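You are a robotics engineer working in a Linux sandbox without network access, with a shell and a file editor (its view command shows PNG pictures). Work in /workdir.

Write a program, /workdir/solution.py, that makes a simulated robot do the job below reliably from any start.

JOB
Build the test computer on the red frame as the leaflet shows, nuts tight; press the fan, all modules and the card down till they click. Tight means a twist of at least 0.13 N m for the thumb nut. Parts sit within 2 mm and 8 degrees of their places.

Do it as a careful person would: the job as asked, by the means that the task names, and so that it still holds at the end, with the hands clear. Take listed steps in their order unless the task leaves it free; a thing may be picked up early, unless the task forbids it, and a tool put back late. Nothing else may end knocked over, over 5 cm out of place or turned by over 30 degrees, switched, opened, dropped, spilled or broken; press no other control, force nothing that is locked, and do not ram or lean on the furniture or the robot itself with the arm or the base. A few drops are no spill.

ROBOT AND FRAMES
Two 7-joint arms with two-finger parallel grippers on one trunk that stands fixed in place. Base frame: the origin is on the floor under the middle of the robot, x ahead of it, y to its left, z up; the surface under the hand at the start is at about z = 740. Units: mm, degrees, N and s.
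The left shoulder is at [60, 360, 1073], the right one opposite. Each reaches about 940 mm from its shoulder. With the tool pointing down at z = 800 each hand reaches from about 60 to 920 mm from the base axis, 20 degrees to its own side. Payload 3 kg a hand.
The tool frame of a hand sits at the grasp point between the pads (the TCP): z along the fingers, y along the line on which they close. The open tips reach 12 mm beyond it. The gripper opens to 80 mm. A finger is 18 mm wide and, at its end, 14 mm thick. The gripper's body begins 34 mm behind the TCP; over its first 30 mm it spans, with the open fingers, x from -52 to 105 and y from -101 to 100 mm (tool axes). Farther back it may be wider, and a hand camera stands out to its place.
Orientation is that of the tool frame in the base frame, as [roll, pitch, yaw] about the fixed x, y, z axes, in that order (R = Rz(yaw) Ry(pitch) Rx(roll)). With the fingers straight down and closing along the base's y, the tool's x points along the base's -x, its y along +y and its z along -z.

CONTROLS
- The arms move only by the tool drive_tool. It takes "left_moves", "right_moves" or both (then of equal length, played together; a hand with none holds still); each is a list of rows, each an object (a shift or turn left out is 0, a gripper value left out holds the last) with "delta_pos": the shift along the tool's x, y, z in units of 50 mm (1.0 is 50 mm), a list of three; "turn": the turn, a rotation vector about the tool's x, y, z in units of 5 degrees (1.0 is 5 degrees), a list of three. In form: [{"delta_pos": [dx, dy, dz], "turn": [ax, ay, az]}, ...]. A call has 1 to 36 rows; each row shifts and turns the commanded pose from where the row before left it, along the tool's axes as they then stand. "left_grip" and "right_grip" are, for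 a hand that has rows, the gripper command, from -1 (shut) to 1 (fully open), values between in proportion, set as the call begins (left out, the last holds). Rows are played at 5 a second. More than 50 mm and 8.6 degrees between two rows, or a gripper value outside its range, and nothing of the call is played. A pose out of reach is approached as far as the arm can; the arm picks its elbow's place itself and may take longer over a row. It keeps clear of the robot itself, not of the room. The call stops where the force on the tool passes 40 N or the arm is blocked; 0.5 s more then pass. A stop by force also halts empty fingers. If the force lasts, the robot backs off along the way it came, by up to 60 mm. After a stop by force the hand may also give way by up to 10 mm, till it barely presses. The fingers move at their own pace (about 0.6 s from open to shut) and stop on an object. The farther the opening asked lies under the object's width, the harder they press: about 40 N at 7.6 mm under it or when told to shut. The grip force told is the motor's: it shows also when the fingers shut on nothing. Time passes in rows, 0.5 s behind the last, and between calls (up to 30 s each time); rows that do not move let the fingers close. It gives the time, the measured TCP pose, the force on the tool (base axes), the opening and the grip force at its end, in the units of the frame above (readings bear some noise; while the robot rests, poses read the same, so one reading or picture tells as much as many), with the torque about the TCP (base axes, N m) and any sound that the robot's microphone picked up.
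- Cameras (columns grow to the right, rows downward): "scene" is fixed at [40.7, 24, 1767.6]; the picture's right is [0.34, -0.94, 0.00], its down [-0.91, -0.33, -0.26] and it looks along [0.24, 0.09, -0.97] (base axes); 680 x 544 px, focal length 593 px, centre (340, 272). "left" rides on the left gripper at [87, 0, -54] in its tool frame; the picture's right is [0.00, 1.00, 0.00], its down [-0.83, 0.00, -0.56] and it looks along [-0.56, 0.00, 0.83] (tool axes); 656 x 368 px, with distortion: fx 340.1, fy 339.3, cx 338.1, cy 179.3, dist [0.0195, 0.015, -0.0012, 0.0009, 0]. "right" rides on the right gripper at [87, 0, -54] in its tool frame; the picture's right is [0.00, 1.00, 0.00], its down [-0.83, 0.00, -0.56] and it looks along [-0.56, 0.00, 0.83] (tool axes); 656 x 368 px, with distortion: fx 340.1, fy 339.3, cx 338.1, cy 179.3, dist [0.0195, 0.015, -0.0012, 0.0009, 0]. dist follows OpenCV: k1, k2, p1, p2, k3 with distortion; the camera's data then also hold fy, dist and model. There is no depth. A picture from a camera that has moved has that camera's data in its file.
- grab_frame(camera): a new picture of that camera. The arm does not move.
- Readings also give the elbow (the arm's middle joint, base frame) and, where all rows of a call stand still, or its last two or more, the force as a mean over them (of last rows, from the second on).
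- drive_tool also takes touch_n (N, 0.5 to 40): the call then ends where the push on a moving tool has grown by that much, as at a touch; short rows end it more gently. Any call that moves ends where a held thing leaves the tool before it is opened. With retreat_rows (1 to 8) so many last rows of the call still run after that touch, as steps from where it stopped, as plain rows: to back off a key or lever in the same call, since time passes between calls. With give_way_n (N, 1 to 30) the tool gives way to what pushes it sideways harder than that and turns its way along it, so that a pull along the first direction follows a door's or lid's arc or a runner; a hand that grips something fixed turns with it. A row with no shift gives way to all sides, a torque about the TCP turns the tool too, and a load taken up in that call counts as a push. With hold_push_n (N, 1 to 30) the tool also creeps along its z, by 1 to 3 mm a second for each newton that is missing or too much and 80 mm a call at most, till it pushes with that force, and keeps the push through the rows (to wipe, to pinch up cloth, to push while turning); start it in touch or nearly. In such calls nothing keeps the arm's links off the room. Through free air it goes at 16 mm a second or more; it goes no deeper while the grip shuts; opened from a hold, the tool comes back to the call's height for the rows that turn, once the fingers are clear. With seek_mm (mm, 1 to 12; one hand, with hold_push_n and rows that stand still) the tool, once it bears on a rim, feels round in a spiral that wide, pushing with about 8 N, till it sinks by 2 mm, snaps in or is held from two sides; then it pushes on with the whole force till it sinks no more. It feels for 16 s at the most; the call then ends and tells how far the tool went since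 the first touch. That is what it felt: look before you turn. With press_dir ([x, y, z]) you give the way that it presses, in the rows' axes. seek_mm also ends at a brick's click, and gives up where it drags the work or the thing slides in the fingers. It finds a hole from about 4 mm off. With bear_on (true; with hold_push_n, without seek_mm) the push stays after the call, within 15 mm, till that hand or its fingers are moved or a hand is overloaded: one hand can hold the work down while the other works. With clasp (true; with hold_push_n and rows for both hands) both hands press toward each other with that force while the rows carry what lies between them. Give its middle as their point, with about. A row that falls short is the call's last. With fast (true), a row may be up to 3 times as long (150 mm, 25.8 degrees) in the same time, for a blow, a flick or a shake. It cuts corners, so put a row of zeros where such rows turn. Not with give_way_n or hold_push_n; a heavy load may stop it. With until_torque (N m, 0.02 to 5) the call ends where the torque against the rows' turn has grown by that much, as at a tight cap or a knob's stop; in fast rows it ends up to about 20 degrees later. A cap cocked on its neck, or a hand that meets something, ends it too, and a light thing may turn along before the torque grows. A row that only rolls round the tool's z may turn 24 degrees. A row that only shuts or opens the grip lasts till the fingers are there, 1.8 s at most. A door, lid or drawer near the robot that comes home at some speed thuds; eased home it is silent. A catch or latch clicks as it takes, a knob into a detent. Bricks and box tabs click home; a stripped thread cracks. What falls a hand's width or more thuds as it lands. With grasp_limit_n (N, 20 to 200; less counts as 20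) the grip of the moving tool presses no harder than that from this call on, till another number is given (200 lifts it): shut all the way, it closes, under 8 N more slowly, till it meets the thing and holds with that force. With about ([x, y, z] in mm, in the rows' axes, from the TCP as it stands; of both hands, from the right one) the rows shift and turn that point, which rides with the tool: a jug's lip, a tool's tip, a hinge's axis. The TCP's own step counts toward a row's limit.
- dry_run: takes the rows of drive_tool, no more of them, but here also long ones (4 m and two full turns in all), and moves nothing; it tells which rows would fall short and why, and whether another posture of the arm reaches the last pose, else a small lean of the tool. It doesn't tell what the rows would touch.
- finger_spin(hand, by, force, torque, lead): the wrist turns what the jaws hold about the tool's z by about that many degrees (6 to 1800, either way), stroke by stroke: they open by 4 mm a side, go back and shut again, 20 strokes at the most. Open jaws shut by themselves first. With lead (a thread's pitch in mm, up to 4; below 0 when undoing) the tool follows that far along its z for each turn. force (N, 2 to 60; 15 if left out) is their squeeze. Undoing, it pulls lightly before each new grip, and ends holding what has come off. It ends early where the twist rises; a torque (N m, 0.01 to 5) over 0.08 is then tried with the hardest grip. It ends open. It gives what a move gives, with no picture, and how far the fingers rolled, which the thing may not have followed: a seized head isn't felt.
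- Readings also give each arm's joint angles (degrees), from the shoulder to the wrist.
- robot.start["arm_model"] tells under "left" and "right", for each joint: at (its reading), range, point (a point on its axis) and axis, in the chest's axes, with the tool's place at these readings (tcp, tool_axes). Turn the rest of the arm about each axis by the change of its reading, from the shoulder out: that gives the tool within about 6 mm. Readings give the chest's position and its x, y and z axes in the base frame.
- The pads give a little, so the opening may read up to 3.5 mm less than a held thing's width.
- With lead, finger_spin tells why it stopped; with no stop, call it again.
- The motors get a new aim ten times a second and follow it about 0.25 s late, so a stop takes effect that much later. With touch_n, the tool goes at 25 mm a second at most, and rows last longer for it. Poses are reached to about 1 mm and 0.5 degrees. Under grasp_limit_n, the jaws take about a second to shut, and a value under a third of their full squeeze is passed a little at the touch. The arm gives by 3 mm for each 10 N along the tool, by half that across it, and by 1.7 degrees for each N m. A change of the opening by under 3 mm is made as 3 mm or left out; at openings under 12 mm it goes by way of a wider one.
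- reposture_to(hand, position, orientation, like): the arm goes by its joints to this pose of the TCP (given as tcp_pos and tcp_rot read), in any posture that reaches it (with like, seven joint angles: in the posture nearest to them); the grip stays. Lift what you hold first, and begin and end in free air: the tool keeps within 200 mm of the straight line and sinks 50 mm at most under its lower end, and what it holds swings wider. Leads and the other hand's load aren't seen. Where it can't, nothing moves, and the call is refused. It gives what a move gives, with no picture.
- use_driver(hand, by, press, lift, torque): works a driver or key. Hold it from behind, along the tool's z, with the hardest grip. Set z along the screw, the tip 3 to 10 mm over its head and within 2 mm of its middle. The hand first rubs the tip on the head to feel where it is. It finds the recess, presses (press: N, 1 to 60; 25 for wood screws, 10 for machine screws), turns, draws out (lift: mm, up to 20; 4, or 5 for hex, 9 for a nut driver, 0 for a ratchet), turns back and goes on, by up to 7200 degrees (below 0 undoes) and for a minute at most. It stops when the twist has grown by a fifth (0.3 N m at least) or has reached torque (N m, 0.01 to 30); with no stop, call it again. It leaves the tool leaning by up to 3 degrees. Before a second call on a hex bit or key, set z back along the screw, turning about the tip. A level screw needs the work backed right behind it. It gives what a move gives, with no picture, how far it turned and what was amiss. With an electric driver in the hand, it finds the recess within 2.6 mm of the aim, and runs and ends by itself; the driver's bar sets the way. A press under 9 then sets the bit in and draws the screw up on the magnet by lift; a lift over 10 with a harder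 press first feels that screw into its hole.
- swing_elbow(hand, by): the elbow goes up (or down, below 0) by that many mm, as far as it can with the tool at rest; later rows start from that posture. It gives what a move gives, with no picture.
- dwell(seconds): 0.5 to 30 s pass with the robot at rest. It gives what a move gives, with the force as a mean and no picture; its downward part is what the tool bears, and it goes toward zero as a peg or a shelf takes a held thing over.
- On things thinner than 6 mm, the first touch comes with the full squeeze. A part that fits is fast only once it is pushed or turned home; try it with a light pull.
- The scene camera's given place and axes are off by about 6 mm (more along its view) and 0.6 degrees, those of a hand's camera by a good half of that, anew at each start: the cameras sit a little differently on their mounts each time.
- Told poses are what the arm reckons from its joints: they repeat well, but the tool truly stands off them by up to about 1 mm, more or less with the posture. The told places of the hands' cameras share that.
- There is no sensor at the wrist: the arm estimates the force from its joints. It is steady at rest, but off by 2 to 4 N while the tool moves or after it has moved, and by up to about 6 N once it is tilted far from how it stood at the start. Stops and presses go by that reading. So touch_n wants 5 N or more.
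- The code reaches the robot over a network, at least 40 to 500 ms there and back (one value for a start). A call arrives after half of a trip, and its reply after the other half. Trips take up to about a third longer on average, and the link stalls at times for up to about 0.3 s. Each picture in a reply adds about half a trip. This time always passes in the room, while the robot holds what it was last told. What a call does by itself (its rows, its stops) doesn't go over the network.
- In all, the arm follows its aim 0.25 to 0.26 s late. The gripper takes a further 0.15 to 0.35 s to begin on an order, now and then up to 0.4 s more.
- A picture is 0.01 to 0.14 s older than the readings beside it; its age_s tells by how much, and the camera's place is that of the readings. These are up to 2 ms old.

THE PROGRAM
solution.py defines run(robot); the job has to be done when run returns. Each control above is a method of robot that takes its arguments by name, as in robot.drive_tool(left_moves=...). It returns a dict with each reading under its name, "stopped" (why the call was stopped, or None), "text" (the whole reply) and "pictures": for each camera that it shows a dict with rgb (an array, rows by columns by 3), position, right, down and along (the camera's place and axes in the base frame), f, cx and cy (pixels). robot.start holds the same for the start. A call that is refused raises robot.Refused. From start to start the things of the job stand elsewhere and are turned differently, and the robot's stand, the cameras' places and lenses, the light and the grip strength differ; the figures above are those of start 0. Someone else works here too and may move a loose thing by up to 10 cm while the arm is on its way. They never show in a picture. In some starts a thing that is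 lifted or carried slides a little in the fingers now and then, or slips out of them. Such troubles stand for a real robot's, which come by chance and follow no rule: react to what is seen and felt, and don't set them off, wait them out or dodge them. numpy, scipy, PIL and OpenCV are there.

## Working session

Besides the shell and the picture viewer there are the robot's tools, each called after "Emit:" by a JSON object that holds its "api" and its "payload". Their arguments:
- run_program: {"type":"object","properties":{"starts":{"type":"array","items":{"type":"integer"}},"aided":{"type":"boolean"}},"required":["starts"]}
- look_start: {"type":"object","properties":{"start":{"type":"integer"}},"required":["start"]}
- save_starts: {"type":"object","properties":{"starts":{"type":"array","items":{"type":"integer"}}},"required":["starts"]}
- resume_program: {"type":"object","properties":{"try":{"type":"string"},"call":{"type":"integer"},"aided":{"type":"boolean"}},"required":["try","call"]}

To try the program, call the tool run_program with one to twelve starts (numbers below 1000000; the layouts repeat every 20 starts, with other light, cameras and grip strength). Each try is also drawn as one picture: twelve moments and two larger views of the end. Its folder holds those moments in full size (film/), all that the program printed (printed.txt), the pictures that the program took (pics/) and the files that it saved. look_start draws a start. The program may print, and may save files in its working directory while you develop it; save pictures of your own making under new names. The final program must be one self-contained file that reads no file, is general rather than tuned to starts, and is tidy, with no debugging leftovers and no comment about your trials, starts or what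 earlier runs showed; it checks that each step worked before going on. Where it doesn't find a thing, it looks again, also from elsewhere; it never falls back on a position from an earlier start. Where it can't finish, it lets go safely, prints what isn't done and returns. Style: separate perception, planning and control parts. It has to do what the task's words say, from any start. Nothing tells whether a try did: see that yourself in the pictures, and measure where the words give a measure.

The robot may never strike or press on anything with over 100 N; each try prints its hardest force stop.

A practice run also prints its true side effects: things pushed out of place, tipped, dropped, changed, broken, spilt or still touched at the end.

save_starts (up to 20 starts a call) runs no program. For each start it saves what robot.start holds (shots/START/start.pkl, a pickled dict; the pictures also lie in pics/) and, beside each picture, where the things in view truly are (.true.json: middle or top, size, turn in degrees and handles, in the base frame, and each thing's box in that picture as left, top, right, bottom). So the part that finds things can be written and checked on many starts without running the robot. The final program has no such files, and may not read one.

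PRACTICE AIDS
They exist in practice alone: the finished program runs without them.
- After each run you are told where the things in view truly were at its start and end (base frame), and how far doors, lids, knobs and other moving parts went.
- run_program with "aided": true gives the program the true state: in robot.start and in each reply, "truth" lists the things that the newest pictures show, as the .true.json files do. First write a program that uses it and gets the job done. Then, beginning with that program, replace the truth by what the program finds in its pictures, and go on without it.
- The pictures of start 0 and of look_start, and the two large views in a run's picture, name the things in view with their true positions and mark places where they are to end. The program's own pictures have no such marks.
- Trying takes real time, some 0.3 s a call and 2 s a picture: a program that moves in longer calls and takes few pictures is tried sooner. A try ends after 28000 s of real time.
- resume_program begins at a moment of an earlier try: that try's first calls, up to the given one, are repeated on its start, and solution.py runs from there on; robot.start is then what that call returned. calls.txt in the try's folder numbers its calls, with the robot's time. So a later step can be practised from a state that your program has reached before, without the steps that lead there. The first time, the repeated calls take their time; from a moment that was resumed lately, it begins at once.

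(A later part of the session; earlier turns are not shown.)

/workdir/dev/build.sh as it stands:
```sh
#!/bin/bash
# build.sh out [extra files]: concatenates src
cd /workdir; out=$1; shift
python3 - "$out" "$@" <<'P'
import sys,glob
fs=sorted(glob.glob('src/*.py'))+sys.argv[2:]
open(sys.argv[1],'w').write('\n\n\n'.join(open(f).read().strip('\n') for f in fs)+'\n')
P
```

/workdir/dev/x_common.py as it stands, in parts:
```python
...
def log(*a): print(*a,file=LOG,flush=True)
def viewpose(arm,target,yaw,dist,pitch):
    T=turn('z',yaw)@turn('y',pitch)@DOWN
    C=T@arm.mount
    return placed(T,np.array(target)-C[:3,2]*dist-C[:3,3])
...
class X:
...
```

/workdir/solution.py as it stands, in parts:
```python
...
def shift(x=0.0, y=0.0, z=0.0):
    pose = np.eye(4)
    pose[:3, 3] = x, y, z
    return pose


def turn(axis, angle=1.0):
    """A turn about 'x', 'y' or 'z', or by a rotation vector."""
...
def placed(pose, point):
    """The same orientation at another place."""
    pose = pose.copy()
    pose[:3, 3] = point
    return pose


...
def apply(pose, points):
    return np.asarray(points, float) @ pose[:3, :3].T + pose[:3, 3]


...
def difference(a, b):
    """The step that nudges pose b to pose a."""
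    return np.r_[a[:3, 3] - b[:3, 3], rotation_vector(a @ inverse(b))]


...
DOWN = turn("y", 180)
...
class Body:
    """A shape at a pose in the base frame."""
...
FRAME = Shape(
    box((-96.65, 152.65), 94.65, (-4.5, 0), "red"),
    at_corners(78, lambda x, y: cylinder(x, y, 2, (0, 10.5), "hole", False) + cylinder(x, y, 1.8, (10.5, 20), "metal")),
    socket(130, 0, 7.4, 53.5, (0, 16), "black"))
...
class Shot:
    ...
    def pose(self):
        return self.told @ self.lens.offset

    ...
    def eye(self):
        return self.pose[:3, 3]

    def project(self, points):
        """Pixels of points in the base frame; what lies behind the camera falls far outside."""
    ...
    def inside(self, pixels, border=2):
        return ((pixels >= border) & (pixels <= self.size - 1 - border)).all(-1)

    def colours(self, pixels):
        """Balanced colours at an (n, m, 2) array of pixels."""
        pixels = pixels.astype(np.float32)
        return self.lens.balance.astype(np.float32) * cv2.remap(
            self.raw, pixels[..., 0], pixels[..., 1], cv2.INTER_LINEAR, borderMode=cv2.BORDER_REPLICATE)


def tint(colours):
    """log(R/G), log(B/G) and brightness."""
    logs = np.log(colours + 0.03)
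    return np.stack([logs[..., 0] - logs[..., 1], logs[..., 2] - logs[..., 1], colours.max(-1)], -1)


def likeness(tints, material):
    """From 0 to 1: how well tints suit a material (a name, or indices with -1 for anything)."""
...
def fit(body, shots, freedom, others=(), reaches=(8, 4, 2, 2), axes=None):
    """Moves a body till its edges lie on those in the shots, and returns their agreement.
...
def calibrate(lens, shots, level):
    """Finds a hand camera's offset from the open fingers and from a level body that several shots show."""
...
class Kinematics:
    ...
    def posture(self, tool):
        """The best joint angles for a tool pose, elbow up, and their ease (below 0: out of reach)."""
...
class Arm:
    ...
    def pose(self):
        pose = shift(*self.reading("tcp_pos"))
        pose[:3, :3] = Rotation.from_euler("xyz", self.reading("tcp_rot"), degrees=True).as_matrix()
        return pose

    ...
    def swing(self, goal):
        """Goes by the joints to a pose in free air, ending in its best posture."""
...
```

View /workdir/start0/pics/000_scene.png

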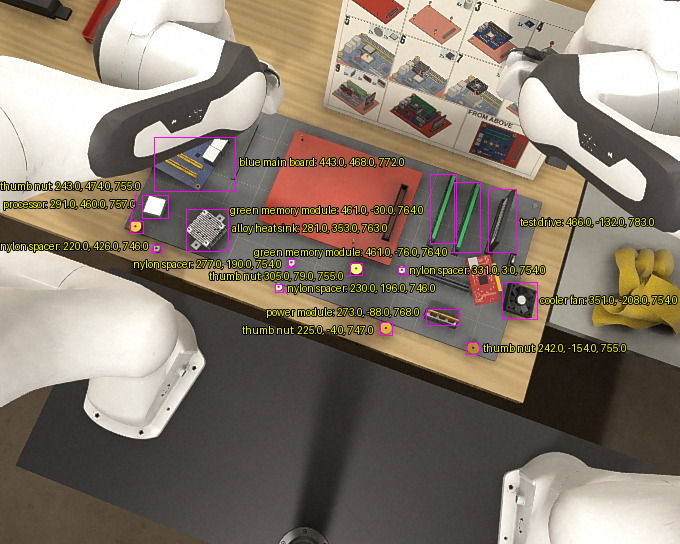

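```bash
cd /workdir && ls runs/009_start6/pics | head -70; cat runs/013_start6/calls.txt | head -40; cat runs/013_start6/log.txt | tail -50 | cut -c1-260
```

```text
000_left.json
000_left.png
000_right.json
000_right.png
000_scene.json
000_scene.png
006_left.json
006_left.png
010_left.json
010_left.png
013_left.json
013_left.png
017_left.json
017_left.png
021_left.json
021_left.png
025_left.json
025_left.png
029_left.json
029_left.png
033_left.json
033_left.png
036_left.json
036_left.png
040_left.json
040_left.png
043_left.json
043_left.png
047_left.json
047_left.png
050_left.json
050_left.png
054_left.json
054_left.png
057_left.json
057_left.png
061_left.json
061_left.png
065_left.json
065_left.png
069_left.json
069_left.png
072_left.json
072_left.png
076_left.json
076_left.png
080_left.json
080_left.png
083_left.json
083_left.png
087_left.json
087_left.png
090_left.json
090_left.png
094_left.json
094_left.png
097_left.json
097_left.png
101_left.json
101_left.png
104_left.json
104_left.png
108_left.json
108_left.png
111_left.json
111_left.png
117_left.json
117_left.png
121_left.json
121_left.png
1 2.4 s reposture_to
2 4.5 s reposture_to
3 4.6 s grab_frame
4 7.1 s reposture_to
5 7.3 s grab_frame
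6 11.1 s reposture_to
7 11.2 s grab_frame
8 15.6 s reposture_to
9 18.6 s reposture_to
10 18.7 s grab_frame
11 21.1 s reposture_to
12 21.3 s grab_frame
13 25.1 s reposture_to
14 25.3 s grab_frame
15 28.1 s reposture_to
16 29.4 s drive_tool
17 29.5 s grab_frame
18 31.4 s drive_tool
19 32.6 s drive_tool
20 32.8 s grab_frame
21 34.4 s drive_tool
22 35.6 s drive_tool
23 35.8 s grab_frame
24 37.8 s drive_tool
25 39.3 s drive_tool
26 41.2 s reposture_to
27 42.5 s drive_tool
28 42.6 s grab_frame
29 44.0 s drive_tool
30 44.2 s grab_frame
31 46.8 s drive_tool
32 48.1 s drive_tool
33 49.5 s drive_tool
34 49.7 s grab_frame
35 51.1 s drive_tool
36 53.9 s reposture_to
37 55.9 s drive_tool
38 56.1 s grab_frame
39 57.4 s drive_tool
40 58.7 s reposture_to
   spin [  0.13   0.35   5.22  -2.64   1.13 109.36] F [ 0.2 -1.3 -0.2] gap 29.8 t 259.9 ['fingers rolled: 1150.0', 'strokes: 7']
['fingers rolled: 1150.0', 'strokes: 7'] [ -20.    46.6   45.8  112.6  -50.4   41.9 -194.7]
   spin [ -1.47   2.05   4.12  -2.37   1.69 108.36] F [ 1.6 -2.1  0.6] gap 28.8 t 320.4 ['fingers rolled: 900.0', 'strokes: 6']
['fingers rolled: 900.0', 'strokes: 6'] [ -20.9   47.2   46.6  112.7  -50.7   42.3 -195.8]
   spin [  -2.17    1.35    3.62    0.99   -0.33 -102.2 ] F [ 0.4 -1.3  0.2] gap 28.9 t 363.9 ['fingers rolled: 364.0', 'strokes: 5', 'stopped: the twist at the wrist rose to the torque asked for']
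['fingers rolled: 364.0', 'strokes: 5', 'stopped: the twist at the wrist rose to the torque asked for'] [  2.5  35.9  21.7 115.6 -22.8  31.7 -62.9]
 check 0.50 [-2.42  0.64 -0.03 -0.11 -0.09  0.01] [([603.0, 107.0, 779.0], -122.0, 0, [771.0, 786.0])]
saved nut0 366.4 call 162
nut1 fit1 0.83 [ 0.61 -0.02 -0.23 -0.    0.    0.  ] [ 352.61 -135.02  757.77]
nut1 fit2 0.81 [-0.68 -0.03  1.12  0.01  0.33  0.01] [ 351.94 -135.05  758.89]
 at grip True [-0.3  -0.25 -0.19 -0.01 -0.23 -0.01] [ 0.9 -2.9  1.1]
 closed 18.2 38.2 [ 0.8 -3.   1.1] [-0.3  -0.15 -0.09 -0.01 -0.23 -0.01] 377.8
 inhand closed 0.83 [ 0.15 -0.05  0.11  0.01  0.53 -0.  ] [-0.11  0.09 10.52]
 lifted 18.2 [ 1.5 -2.  -0.3]
 inhand hover55 0.68 [-0.1   0.02  0.03  0.04 -0.34 -0.01] [-0.21  0.11 10.54]
 base 0.77 [-1.14  0.91 -0.04 -0.07 -0.04  0.63]
 inhand hover11 0.64 [ 0.09 -0.02  0.04  0.01  0.53 -0.  ] [-0.11  0.1  10.58]
 base 0.68 [-0.06 -0.01  0.09 -0.03 -0.02  0.1 ]
 settled [-0.22 -0.07  0.02 -0.07  0.4  -0.36] [-0.3  0.  -0.9]
   down [ 0.08  0.13  4.32 -0.07  0.3  -0.26] F [ 0.9  1.  -0.8] gap 18.2 t 394.2 ["stopped in row 6 (left hand): TOUCH's line, as far along as th"]
saved nut1_on 394.2 call 184
   spin [ 0.08  0.73  3.12 -1.23  0.48 99.13] F [ 1.4 -2.4  1.6] gap 29.9 t 457.3 ['fingers rolled: 1160.0', 'strokes: 7']
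['fingers rolled: 1160.0', 'strokes: 7'] [   0.3   56.2   43.9   92.8  -48.    51.  -197.3]
   spin [  0.18  -0.47   0.32  -1.11   1.26 108.64] F [-0.7 -1.2 -0.1] gap 28.9 t 518.3 ['fingers rolled: 890.0', 'strokes: 6']
['fingers rolled: 890.0', 'strokes: 6'] [   1.1   56.2   42.8   92.5  -46.4   50.3 -188.8]
   spin [  -0.82   -0.37    0.72    1.18   -0.19 -142.65] F [ 1.5 -0.8  2.2] gap 29.0 t 542.9 ['fingers rolled: 125.0', 'strokes: 3', 'stopped: the twist at the wrist rose to the torque asked for']
['fingers rolled: 125.0', 'strokes: 3', 'stopped: the twist at the wrist rose to the torque asked for'] [ 14.3  48.4  25.9  94.5 -28.   43.2 -89.1]
 check 0.60 [-0.75 -0.85  1.29  0.2  -0.29 -0.  ] [([602.0, -49.0, 779.0], -163.0, 0, [771.0, 786.0])]
saved nut1 545.6 call 190
nut2 fit1 0.83 [-0.07 -0.54 -0.18 -0.    0.    0.  ] [322.93 -48.54 749.82]
nut2 fit2 0.78 [-0.76  0.16  1.3  -0.01  0.27 -0.09] [322.18 -48.38 751.12]
 at grip True [-0.03 -0.12 -0.12  0.21  0.43  0.28] [ 0.1 -1.7  1.8]
 closed 18.7 38.4 [ 0.  -1.8  2.3] [-0.13 -0.12 -0.02  0.21  0.43  0.28] 559.6
 inhand closed 0.82 [ 0.19  0.03  0.18 -0.02  0.07 -0.  ] [-0.01  0.11 10.65]
 lifted 18.7 [ 1.1 -1.2  0.2]
 inhand hover55 0.77 [-0.01  0.    0.05  0.    0.28  0.  ] [-0.02  0.11 10.7 ]
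 base 0.69 [-0.92 -0.89 -0.45  0.1   0.13 -0.38]
 inhand hover11 0.72 [-0.02 -0.02  0.01  0.02 -0.15  0.01] [-0.05  0.09 10.71]
 base 0.64 [-0.07  0.07  0.15  0.05  0.11 -0.04]
 settled [-0.25  0.08 -0.76 -0.09 -0.11  0.35] [-0.7 -2.2  1.1]
   down [-0.65  0.28  4.24 -0.09 -0.1  -0.05] F [-0.7 -1.6  1.7] gap 18.6 t 570.8 ["stopped in row 6 (left hand): TOUCH's line, as far along as th"]
saved nut2_on 570.8 call 209
   spin [-1.45 -0.12  2.54  0.72 -0.86 89.25] F [ 1.6 -2.4  0.9] gap 30.8 t 634.0 ['fingers rolled: 1170.0', 'strokes: 7']
['fingers rolled: 1170.0', 'strokes: 7'] [ -25.7   33.6   51.6  139.1  -56.5   31.9 -197.5]
   spin [-4.35 -0.72  2.54  0.32 -1.09 89.05] F [ 1.2 -2.4  0.4] gap 29.9 t 695.0 ['fingers rolled: 900.0', 'strokes: 6']
['fingers rolled: 900.0', 'strokes: 6'] [ -26.6   34.    52.5  139.5  -58.4   32.  -196.1]
   spin [  -3.95   -0.52    2.54   -0.46    1.45 -136.03] F [ 1.5 -0.3  0.9] gap 28.9 t 719.6 ['fingers rolled: 101.0', 'strokes: 3', 'stopped: the twist at the wrist rose to the torque asked for']
['fingers rolled: 101.0', 'strokes: 3', 'stopped: the twist at the wrist rose to the torque asked for'] [ -3.   23.1  31.4 141.9 -34.8  22.5 -76.7]
 check 0.10 [-0.99  0.81  2.09 -0.05 -0.06  0.  ] [([441.0, 105.0, 779.0], -66.0, 0, [771.0, 786.0])]
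saved nut2 722.1 call 215
```

```bash
cd /workdir && cat dev/geo.py | head -20 && cat > /tmp/s1.py <<'E'
def patches(shot, mask, height):
    found = []
    for outline in cv2.findContours(mask.astype(np.uint8), cv2.RETR_EXTERNAL, cv2.CHAIN_APPROX_NONE)[0]:
        if len(outline) > 8:
            rays = shot.rays(outline[:, 0])
            points = shot.eye + rays * (height - shot.eye[2]) / rays[:, 2:]
            middle, sides, angle = cv2.minAreaRect(points[:, :2].astype(np.float32))
            found.append((np.array(middle), max(sides), min(sides), angle + 90 * (sides[1] > sides[0])))
    return found
def viewpoint(arm, target, distance, pitch, yaw=0):
    for lean, twist in sorted(itertools.product(range(-40, 41, 10), range(-180, 181, 15)), key=lambda d: 2*abs(d[0]) + abs(d[1])):
        tool = viewpose(arm, target, yaw + twist, distance, pitch + lean)
        if arm.kinematics.posture(tool)[1] > 6:
            log('view',arm.side,target,lean,twist);return tool
def run(robot):
    import time
    t0=time.time();x=X(robot);L,Q=x.L,x.Q;TR=[];P=[]
    def look(a,*v):
        a.swing(viewpoint(a,*v));s=a.look();TR.extend(x.R['truth']);P.append((a.side,x.R['pictures'][a.side],a.mount));return s
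    L.swing(placed(DOWN,(350,600,1020)))
    h=look(Q,np.array([520,30,740.]),460,34)
    best=(0,None)
    for m,a,b,ang in patches(h,likeness(tint(h.raw),'red')>0.5,758):
        if 200<a<300 and 150<b<230:
            for k in (0,180):
                F=Body(FRAME,shift(*m,758)@turn('z',ang+k)@shift(-28));g=fit(F,[h],np.array([8,8,3,0,0,3.]),reaches=(12,4,2));log(m,a,b,ang+k,g,F.pose[:3,3])
                if g>best[0]: best=(g,F)
    F=best[1];out={}
    for a,sg in ((Q,-1),(L,1)):
        if a is L: Q.swing(placed(DOWN,(350,-600,1020)))
        S=[h] if a is Q else []
        views=[(apply(F.pose,(28-sg*270,-48,-10)),330,34),(apply(F.pose,(28-sg*40,-48,-10)),330,34),(apply(F.pose,(28,0,0)),240,10,-80*sg)]
        for v in (views if a is L else views[::-1]): S.append(look(a,*v))
        pts=apply(F.pose,[(u,v,-10) for u in np.arange(-150,200,10.) for v in (-125,-115,-105)]);cs=[]
        for s in S:
            px=s.project(pts);px=px[s.inside(px,5)&(px[:,1]<260)]
            if len(px): cs.append(s.colours(px[None])[0])
        a.lens.balance=0.45/np.median(np.concatenate(cs),0)
        log('calib',calibrate(a.lens,S,F),difference(a.lens.offset,np.eye(4)),F.pose[:3,3],a.lens.balance)
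        out[a.side]=(a.lens.offset,a.lens.balance,F.pose)
    pickle.dump((P,out,TR),open('survey.pkl','wb'));log(t0,time.time(),x.R['clock'])
E
dev/build.sh solution.py dev/x_common.py /tmp/s1.py
```

```text
import numpy as np, cv2, json, pickle
from PIL import Image
def load_pic(path):
    d=json.load(open(path[:-4]+'.json'))
    d['rgb']=np.array(Image.open(path).convert('RGB'))
    return d
class Cam:
    def __init__(s,d):
        s.rgb=d.get('rgb'); s.p=np.array(d['position'],float)
        R=np.array([d['right'],d['down'],d['along']],float)
        u,_,vt=np.linalg.svd(R); s.R=u@vt
        s.K=np.array([[d['f'],0,d['cx']],[0,d.get('fy',d['f']),d['cy']],[0,0,1.]])
        s.dist=np.array(d.get('dist',[0]*5),float)
    def proj(s,P):
        P=np.asarray(P,float); q=(P-s.p)@s.R.T
        x=q[...,0]/q[...,2]; y=q[...,1]/q[...,2]; r2=x*x+y*y
        k1,k2,p1,p2,k3=s.dist; g=1+k1*r2+k2*r2*r2
        xd=x*g+2*p1*x*y+p2*(r2+2*x*x); yd=y*g+p1*(r2+2*y*y)+2*p2*x*y
        return np.stack([s.K[0,0]*xd+s.K[0,2],s.K[1,1]*yd+s.K[1,2]],-1)
    def ray(s,uv):
```

Emit:
{"api": "run_program", "payload": {"starts": [0,1,2,3], "aided": true}}

```text
start 0: the program ran to its end; ended at 22 s after 16 calls; force stops 0; side effects: none; picture: runs/014_start0/film.png
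truly, at the start (base frame, mm): nylon spacer middle [277.0, 190.0, 754.0], turned -158.0 degrees; nylon spacer middle [220.0, 426.0, 746.0], turned -26.0 degrees; nylon spacer middle [230.0, 196.0, 746.0], turned 102.0 degrees; nylon spacer middle [331.0, 3.0, 754.0], turned 88.0 degrees; blue main board middle [443.0, 468.0, 772.0], turned 82.0 degrees; processor middle [291.0, 460.0, 757.0], turned -85.0 degrees; alloy heat sink middle [281.0, 353.0, 763.0], turned -19.0 degrees; test drive middle [466.0, -132.0, 783.0], turned -90.0 degrees; thumb nut middle [243.0, 474.0, 755.0], turned 38.0 degrees; thumb nut middle [242.0, -154.0, 755.0], turned 40.0 degrees; thumb nut middle [305.0, 79.0, 755.0], turned 171.0 degrees; thumb nut middle [225.0, -4.0, 747.0], turned -32.0 degrees; cooler fan middle [351.0, -208.0, 754.0], turned 4.0 degrees; green memory module middle [461.0, -30.0, 764.0], turned 0.0 degrees; green memory module middle [461.0, -76.0, 764.0], turned 0.0 degrees; power module middle [273.0, -88.0, 768.0], turned -90.0 degrees
truly, at the end (base frame, mm): nylon spacer middle [277.0, 190.0, 754.0], turned -158.0 degrees; nylon spacer middle [220.0, 426.0, 746.0], turned -26.0 degrees; nylon spacer middle [230.0, 196.0, 746.0], turned 102.0 degrees; nylon spacer middle [331.0, 3.0, 754.0], turned 88.0 degrees; blue main board middle [443.0, 468.0, 772.0], turned 82.0 degrees; processor middle [291.0, 460.0, 757.0], turned -85.0 degrees; alloy heat sink middle [281.0, 353.0, 763.0], turned -19.0 degrees; test drive middle [466.0, -132.0, 783.0], turned -90.0 degrees; thumb nut middle [243.0, 474.0, 755.0], turned 38.0 degrees; thumb nut middle [242.0, -154.0, 755.0], turned 40.0 degrees; thumb nut middle [305.0, 79.0, 755.0], turned 171.0 degrees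; thumb nut middle [225.0, -4.0, 747.0], turned -32.0 degrees; cooler fan middle [351.0, -208.0, 754.0], turned 4.0 degrees; green memory module middle [461.0, -30.0, 764.0], turned 0.0 degrees; green memory module middle [461.0, -76.0, 764.0], turned 0.0 degrees; power module middle [273.0, -88.0, 768.0], turned -90.0 degrees

start 1: the program ran to its end; ended at 21 s after 16 calls; force stops 0; side effects: none; picture: runs/014_start1/film.png
truly, at the start (base frame, mm): nylon spacer middle [394.0, 246.0, 754.0], turned -163.0 degrees; nylon spacer middle [372.0, 93.0, 746.0], turned -54.0 degrees; nylon spacer middle [449.0, -282.0, 754.0], turned 64.0 degrees; nylon spacer middle [459.0, 179.0, 754.0], turned -111.0 degrees; blue main board middle [661.0, 294.0, 768.0], turned 105.0 degrees; processor middle [441.0, 260.0, 757.0], turned -85.0 degrees; alloy heat sink middle [375.0, 175.0, 762.0], turned 49.0 degrees; test drive middle [616.0, -332.0, 783.0], turned -90.0 degrees; clock cell middle [566.0, -375.0, 758.0], turned 0.0 degrees; thumb nut middle [711.0, 6.0, 747.0], turned -82.0 degrees; thumb nut middle [414.0, -390.0, 755.0], turned 141.0 degrees; thumb nut middle [410.0, -348.0, 755.0], turned 36.0 degrees; thumb nut middle [370.0, -7.0, 749.0], turned 85.0 degrees; cooler fan middle [471.0, -366.0, 755.0], turned -86.0 degrees; green memory module middle [611.0, -230.0, 764.0], turned 0.0 degrees; green memory module middle [611.0, -276.0, 764.0], turned 0.0 degrees
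truly, at the end (base frame, mm): nylon spacer middle [394.0, 246.0, 754.0], turned -163.0 degrees; nylon spacer middle [372.0, 93.0, 746.0], turned -54.0 degrees; nylon spacer middle [449.0, -282.0, 754.0], turned 64.0 degrees; nylon spacer middle [459.0, 179.0, 754.0], turned -111.0 degrees; blue main board middle [661.0, 294.0, 768.0], turned 105.0 degrees; processor middle [441.0, 260.0, 757.0], turned -85.0 degrees; alloy heat sink middle [375.0, 175.0, 762.0], turned 49.0 degrees; test drive middle [616.0, -332.0, 783.0], turned -90.0 degrees; clock cell middle [566.0, -375.0, 758.0], turned 0.0 degrees; thumb nut middle [711.0, 6.0, 747.0], turned -82.0 degrees; thumb nut middle [414.0, -390.0, 755.0], turned 141.0 degrees; thumb nut middle [410.0, -348.0, 755.0], turned 36.0 degrees; thumb nut middle [370.0, -7.0, 749.0], turned 85.0 degrees; cooler fan middle [471.0, -366.0, 755.0], turned -86.0 degrees; green memory module middle [611.0, -230.0, 764.0], turned 0.0 degrees; green memory module middle [611.0, -276.0, 764.0], turned 0.0 degrees

start 2: the program ran to its end; ended at 21 s after 16 calls; force stops 0; side effects: none; picture: runs/014_start2/film.png
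truly, at the start (base frame, mm): nylon spacer middle [394.0, 205.0, 754.0], turned 81.0 degrees; nylon spacer middle [294.0, -103.0, 754.0], turned -37.0 degrees; nylon spacer middle [295.0, 268.0, 754.0], turned 69.0 degrees; nylon spacer middle [610.0, -4.0, 746.0], turned -109.0 degrees; blue main board middle [588.0, 384.0, 766.0], turned 0.0 degrees; processor middle [341.0, 360.0, 757.0], turned -85.0 degrees; alloy heat sink middle [346.0, 272.0, 763.0], turned -93.0 degrees; test drive middle [516.0, -232.0, 783.0], turned -90.0 degrees; clock cell middle [466.0, -275.0, 758.0], turned 0.0 degrees; thumb nut middle [272.0, -160.0, 749.0], turned -91.0 degrees; thumb nut middle [354.0, 181.0, 755.0], turned -28.0 degrees; thumb nut middle [471.0, -313.0, 747.0], turned 83.0 degrees; thumb nut middle [328.0, 26.0, 755.0], turned 53.0 degrees; cooler fan middle [400.0, -279.0, 755.0], turned 19.0 degrees; green memory module middle [511.0, -130.0, 764.0], turned 0.0 degrees; green memory module middle [511.0, -176.0, 764.0], turned 0.0 degrees
truly, at the end (base frame, mm): nylon spacer middle [394.0, 205.0, 754.0], turned 81.0 degrees; nylon spacer middle [294.0, -103.0, 754.0], turned -37.0 degrees; nylon spacer middle [295.0, 268.0, 754.0], turned 69.0 degrees; nylon spacer middle [610.0, -4.0, 746.0], turned -109.0 degrees; blue main board middle [588.0, 384.0, 766.0], turned 0.0 degrees; processor middle [341.0, 360.0, 757.0], turned -85.0 degrees; alloy heat sink middle [346.0, 272.0, 763.0], turned -93.0 degrees; test drive middle [516.0, -232.0, 783.0], turned -90.0 degrees; clock cell middle [466.0, -275.0, 758.0], turned 0.0 degrees; thumb nut middle [272.0, -160.0, 749.0], turned -91.0 degrees; thumb nut middle [354.0, 181.0, 755.0], turned -28.0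 degrees; thumb nut middle [471.0, -313.0, 747.0], turned 83.0 degrees; thumb nut middle [328.0, 26.0, 755.0], turned 53.0 degrees; cooler fan middle [400.0, -279.0, 755.0], turned 19.0 degrees; green memory module middle [511.0, -130.0, 764.0], turned 0.0 degrees; green memory module middle [511.0, -176.0, 764.0], turned 0.0 degrees

start 3: the program ran to its end; ended at 28 s after 16 calls; force stops 0; side effects: none; picture: runs/014_start3/film.png
truly, at the start (base frame, mm): nylon spacer middle [220.0, 68.0, 746.0], turned 138.0 degrees; nylon spacer middle [221.0, 123.0, 746.0], turned 34.0 degrees; nylon spacer middle [306.0, -51.0, 754.0], turned -63.0 degrees; nylon spacer middle [300.0, 284.0, 754.0], turned -137.0 degrees; blue main board middle [410.0, 450.0, 766.0], turned 31.0 degrees; processor middle [291.0, 410.0, 757.0], turned -85.0 degrees; alloy heat sink middle [231.0, 320.0, 763.0], turned -177.0 degrees; test drive middle [466.0, -182.0, 783.0], turned -90.0 degrees; clock cell middle [416.0, -225.0, 758.0], turned 0.0 degrees; thumb nut middle [335.0, 280.0, 755.0], turned 51.0 degrees; thumb nut middle [221.0, -253.0, 747.0], turned 47.0 degrees; thumb nut middle [293.0, 215.0, 755.0], turned 44.0 degrees; thumb nut middle [426.0, -262.0, 747.0], turned 70.0 degrees; cooler fan middle [342.0, -230.0, 755.0], turned -105.0 degrees; green memory module middle [461.0, -80.0, 764.0], turned 0.0 degrees; green memory module middle [461.0, -126.0, 764.0], turned 0.0 degrees
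truly, at the end (base frame, mm): nylon spacer middle [220.0, 68.0, 746.0], turned 138.0 degrees; nylon spacer middle [221.0, 123.0, 746.0], turned 34.0 degrees; nylon spacer middle [306.0, -51.0, 754.0], turned -63.0 degrees; nylon spacer middle [300.0, 284.0, 754.0], turned -137.0 degrees; blue main board middle [410.0, 450.0, 766.0], turned 31.0 degrees; processor middle [291.0, 410.0, 757.0], turned -85.0 degrees; alloy heat sink middle [231.0, 320.0, 763.0], turned -177.0 degrees; test drive middle [466.0, -182.0, 783.0], turned -90.0 degrees; clock cell middle [416.0, -225.0, 758.0], turned 0.0 degrees; thumb nut middle [335.0, 280.0, 755.0], turned 51.0 degrees; thumb nut middle [221.0, -253.0, 747.0], turned 47.0 degrees; thumb nut middle [293.0, 215.0, 755.0], turned 44.0 degrees; thumb nut middle [426.0, -262.0, 747.0], turned 70.0 degrees; cooler fan middle [342.0, -230.0, 755.0], turned -105.0 degrees; green memory module middle [461.0, -80.0, 764.0], turned 0.0 degrees; green memory module middle [461.0, -126.0, 764.0], turned 0.0 degrees
```

```bash
cd /workdir; for d in $(ls -d runs/014* runs/015* runs/016* runs/017* 2>/dev/null); do echo $d; stat -c %y $d/log.txt; cat $d/log.txt; done
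```

```text
runs/014_start0
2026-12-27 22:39:12.951247730 +0000
view right [520.  30. 740.] 0 0
[423.93 154.9 ] 255.184814453125 193.9402313232422 89.75042724609375 0.5685725282012676 [424.71 125.26 765.37]
[423.93 154.9 ] 255.184814453125 193.9402313232422 269.75042724609375 0.7743760381645816 [425.17 181.17 765.48]
view right [424.98 153.17 765.48] 0 0
view right [376.71 113.49 755.48] 0 0
view right [ 375.16 -116.5   755.48] 0 0
calib (np.float64(0.7742997106442323), np.float64(0.755265805198794)) [-4.31 -0.48  8.1  -0.29  0.23 -0.23] [426.88 177.97 758.49] [1.01 1.01 1.04]
view left [379.05 420.   748.49] 0 0
view left [378.89 190.   748.49] 0 0
view left [426.86 149.97 758.49] 0 0
calib (np.float64(0.7924460252962725), np.float64(0.8208233182279897)) [-2.56  1.54 -2.36  0.05 -0.32  0.07] [425.48 176.55 757.22] [1.11 1.2  1.32]
1798411135.1838932 1798411152.9525223 21.8
runs/014_start1
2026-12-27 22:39:11.926701071 +0000
view right [520.  30. 740.] 0 0
[573.64 -53.43] 249.82981872558594 191.65333557128906 90.27655953168869 0.689259503642796 [573.21 -81.87 757.7 ]
[573.64 -53.43] 249.82981872558594 191.65333557128906 270.2765595316887 0.7836294404175089 [572.87 -25.83 757.77]
view right [573.06 -53.83 757.77] 0 0
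view right [525.34 -94.16 747.77] 0 0
view right [ 526.91 -324.15  747.77] 0 0
calib (np.float64(0.7775026949981426), np.float64(0.8312758004919734)) [ 1.16  0.59  0.37 -0.34  0.35  0.28] [575.84 -21.91 757.66] [1.15 1.15 1.15]
view left [527.83 220.08 747.66] 0 0
view left [527.84  -9.92 747.66] 0 0
view left [575.84 -49.91 757.66] 0 0
calib (np.float64(0.7581542332289705), np.float64(0.8348905121587024)) [-1.94  1.73 -0.16  0.01  0.14  0.24] [576.26 -23.29 757.31] [1.05 1.08 1.11]
1798411135.3462656 1798411151.9288986 21.1
runs/014_start2
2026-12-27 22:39:12.945326841 +0000
view right [520.  30. 740.] 0 0
[474.66  48.51] 251.03506469726562 190.860107421875 90.00135071249679 0.5847587752401683 [474.34  20.15 759.06]
[474.66  48.51] 251.03506469726562 190.860107421875 270.0013507124968 0.7981330037009771 [474.47  76.27 758.97]
view right [474.39  48.27 758.97] 0 0
view right [426.28   8.4  748.97] 0 0
view right [ 425.65 -221.6   748.97] 0 0
calib (np.float64(0.7691351388912935), np.float64(0.8282431799478214)) [-1.33  1.74  2.36  0.17  0.38 -0.17] [474.71  77.89 757.06] [1.29 1.25 1.28]
view left [426.34 319.82 747.04] 0 0
view left [426.69  89.82 747.06] 0 0
view left [474.75  49.89 757.06] 0 0
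calib (np.float64(0.7030979655259623), np.float64(0.8484371908633147)) [-0.7   1.78  5.71  0.07  0.02 -0.17] [475.82  77.42 758.34] [1.21 1.18 1.16]
1798411135.3284848 1798411152.9466476 21.3
runs/014_start3
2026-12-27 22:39:15.322701233 +0000
view right [520.  30. 740.] 0 0
[422.73  99.54] 250.50967407226562 191.45108032226562 90.15750008821487 0.5848783999165807 [422.63  71.38 759.41]
[422.73  99.54] 250.50967407226562 191.45108032226562 270.1575000882149 0.8217089376012621 [422.69 127.49 759.25]
view right [422.65  99.49 759.25] 0 0
view right [374.6   59.55 749.25] 0 0
view right [ 374.31 -170.45  749.25] 0 0
calib (np.float64(0.8064923015825807), np.float64(0.8195931321867559)) [-0.44 -1.12  1.99 -0.43  0.09 -0.05] [425.09 127.71 756.97] [0.9  0.86 0.83]
view left [377.13 369.72 746.97] 0 0
view left [377.09 139.72 746.97] 0 0
view left [425.08  99.71 756.97] 0 0
calib (np.float64(0.7855861188322439), np.float64(0.7229098605656467)) [-2.29 -2.85  3.91 -0.01  0.53  0.39] [424.25 128.52 756.2 ] [1.03 0.98 0.94]
1798411135.0773132 1798411155.3239534 27.0
```

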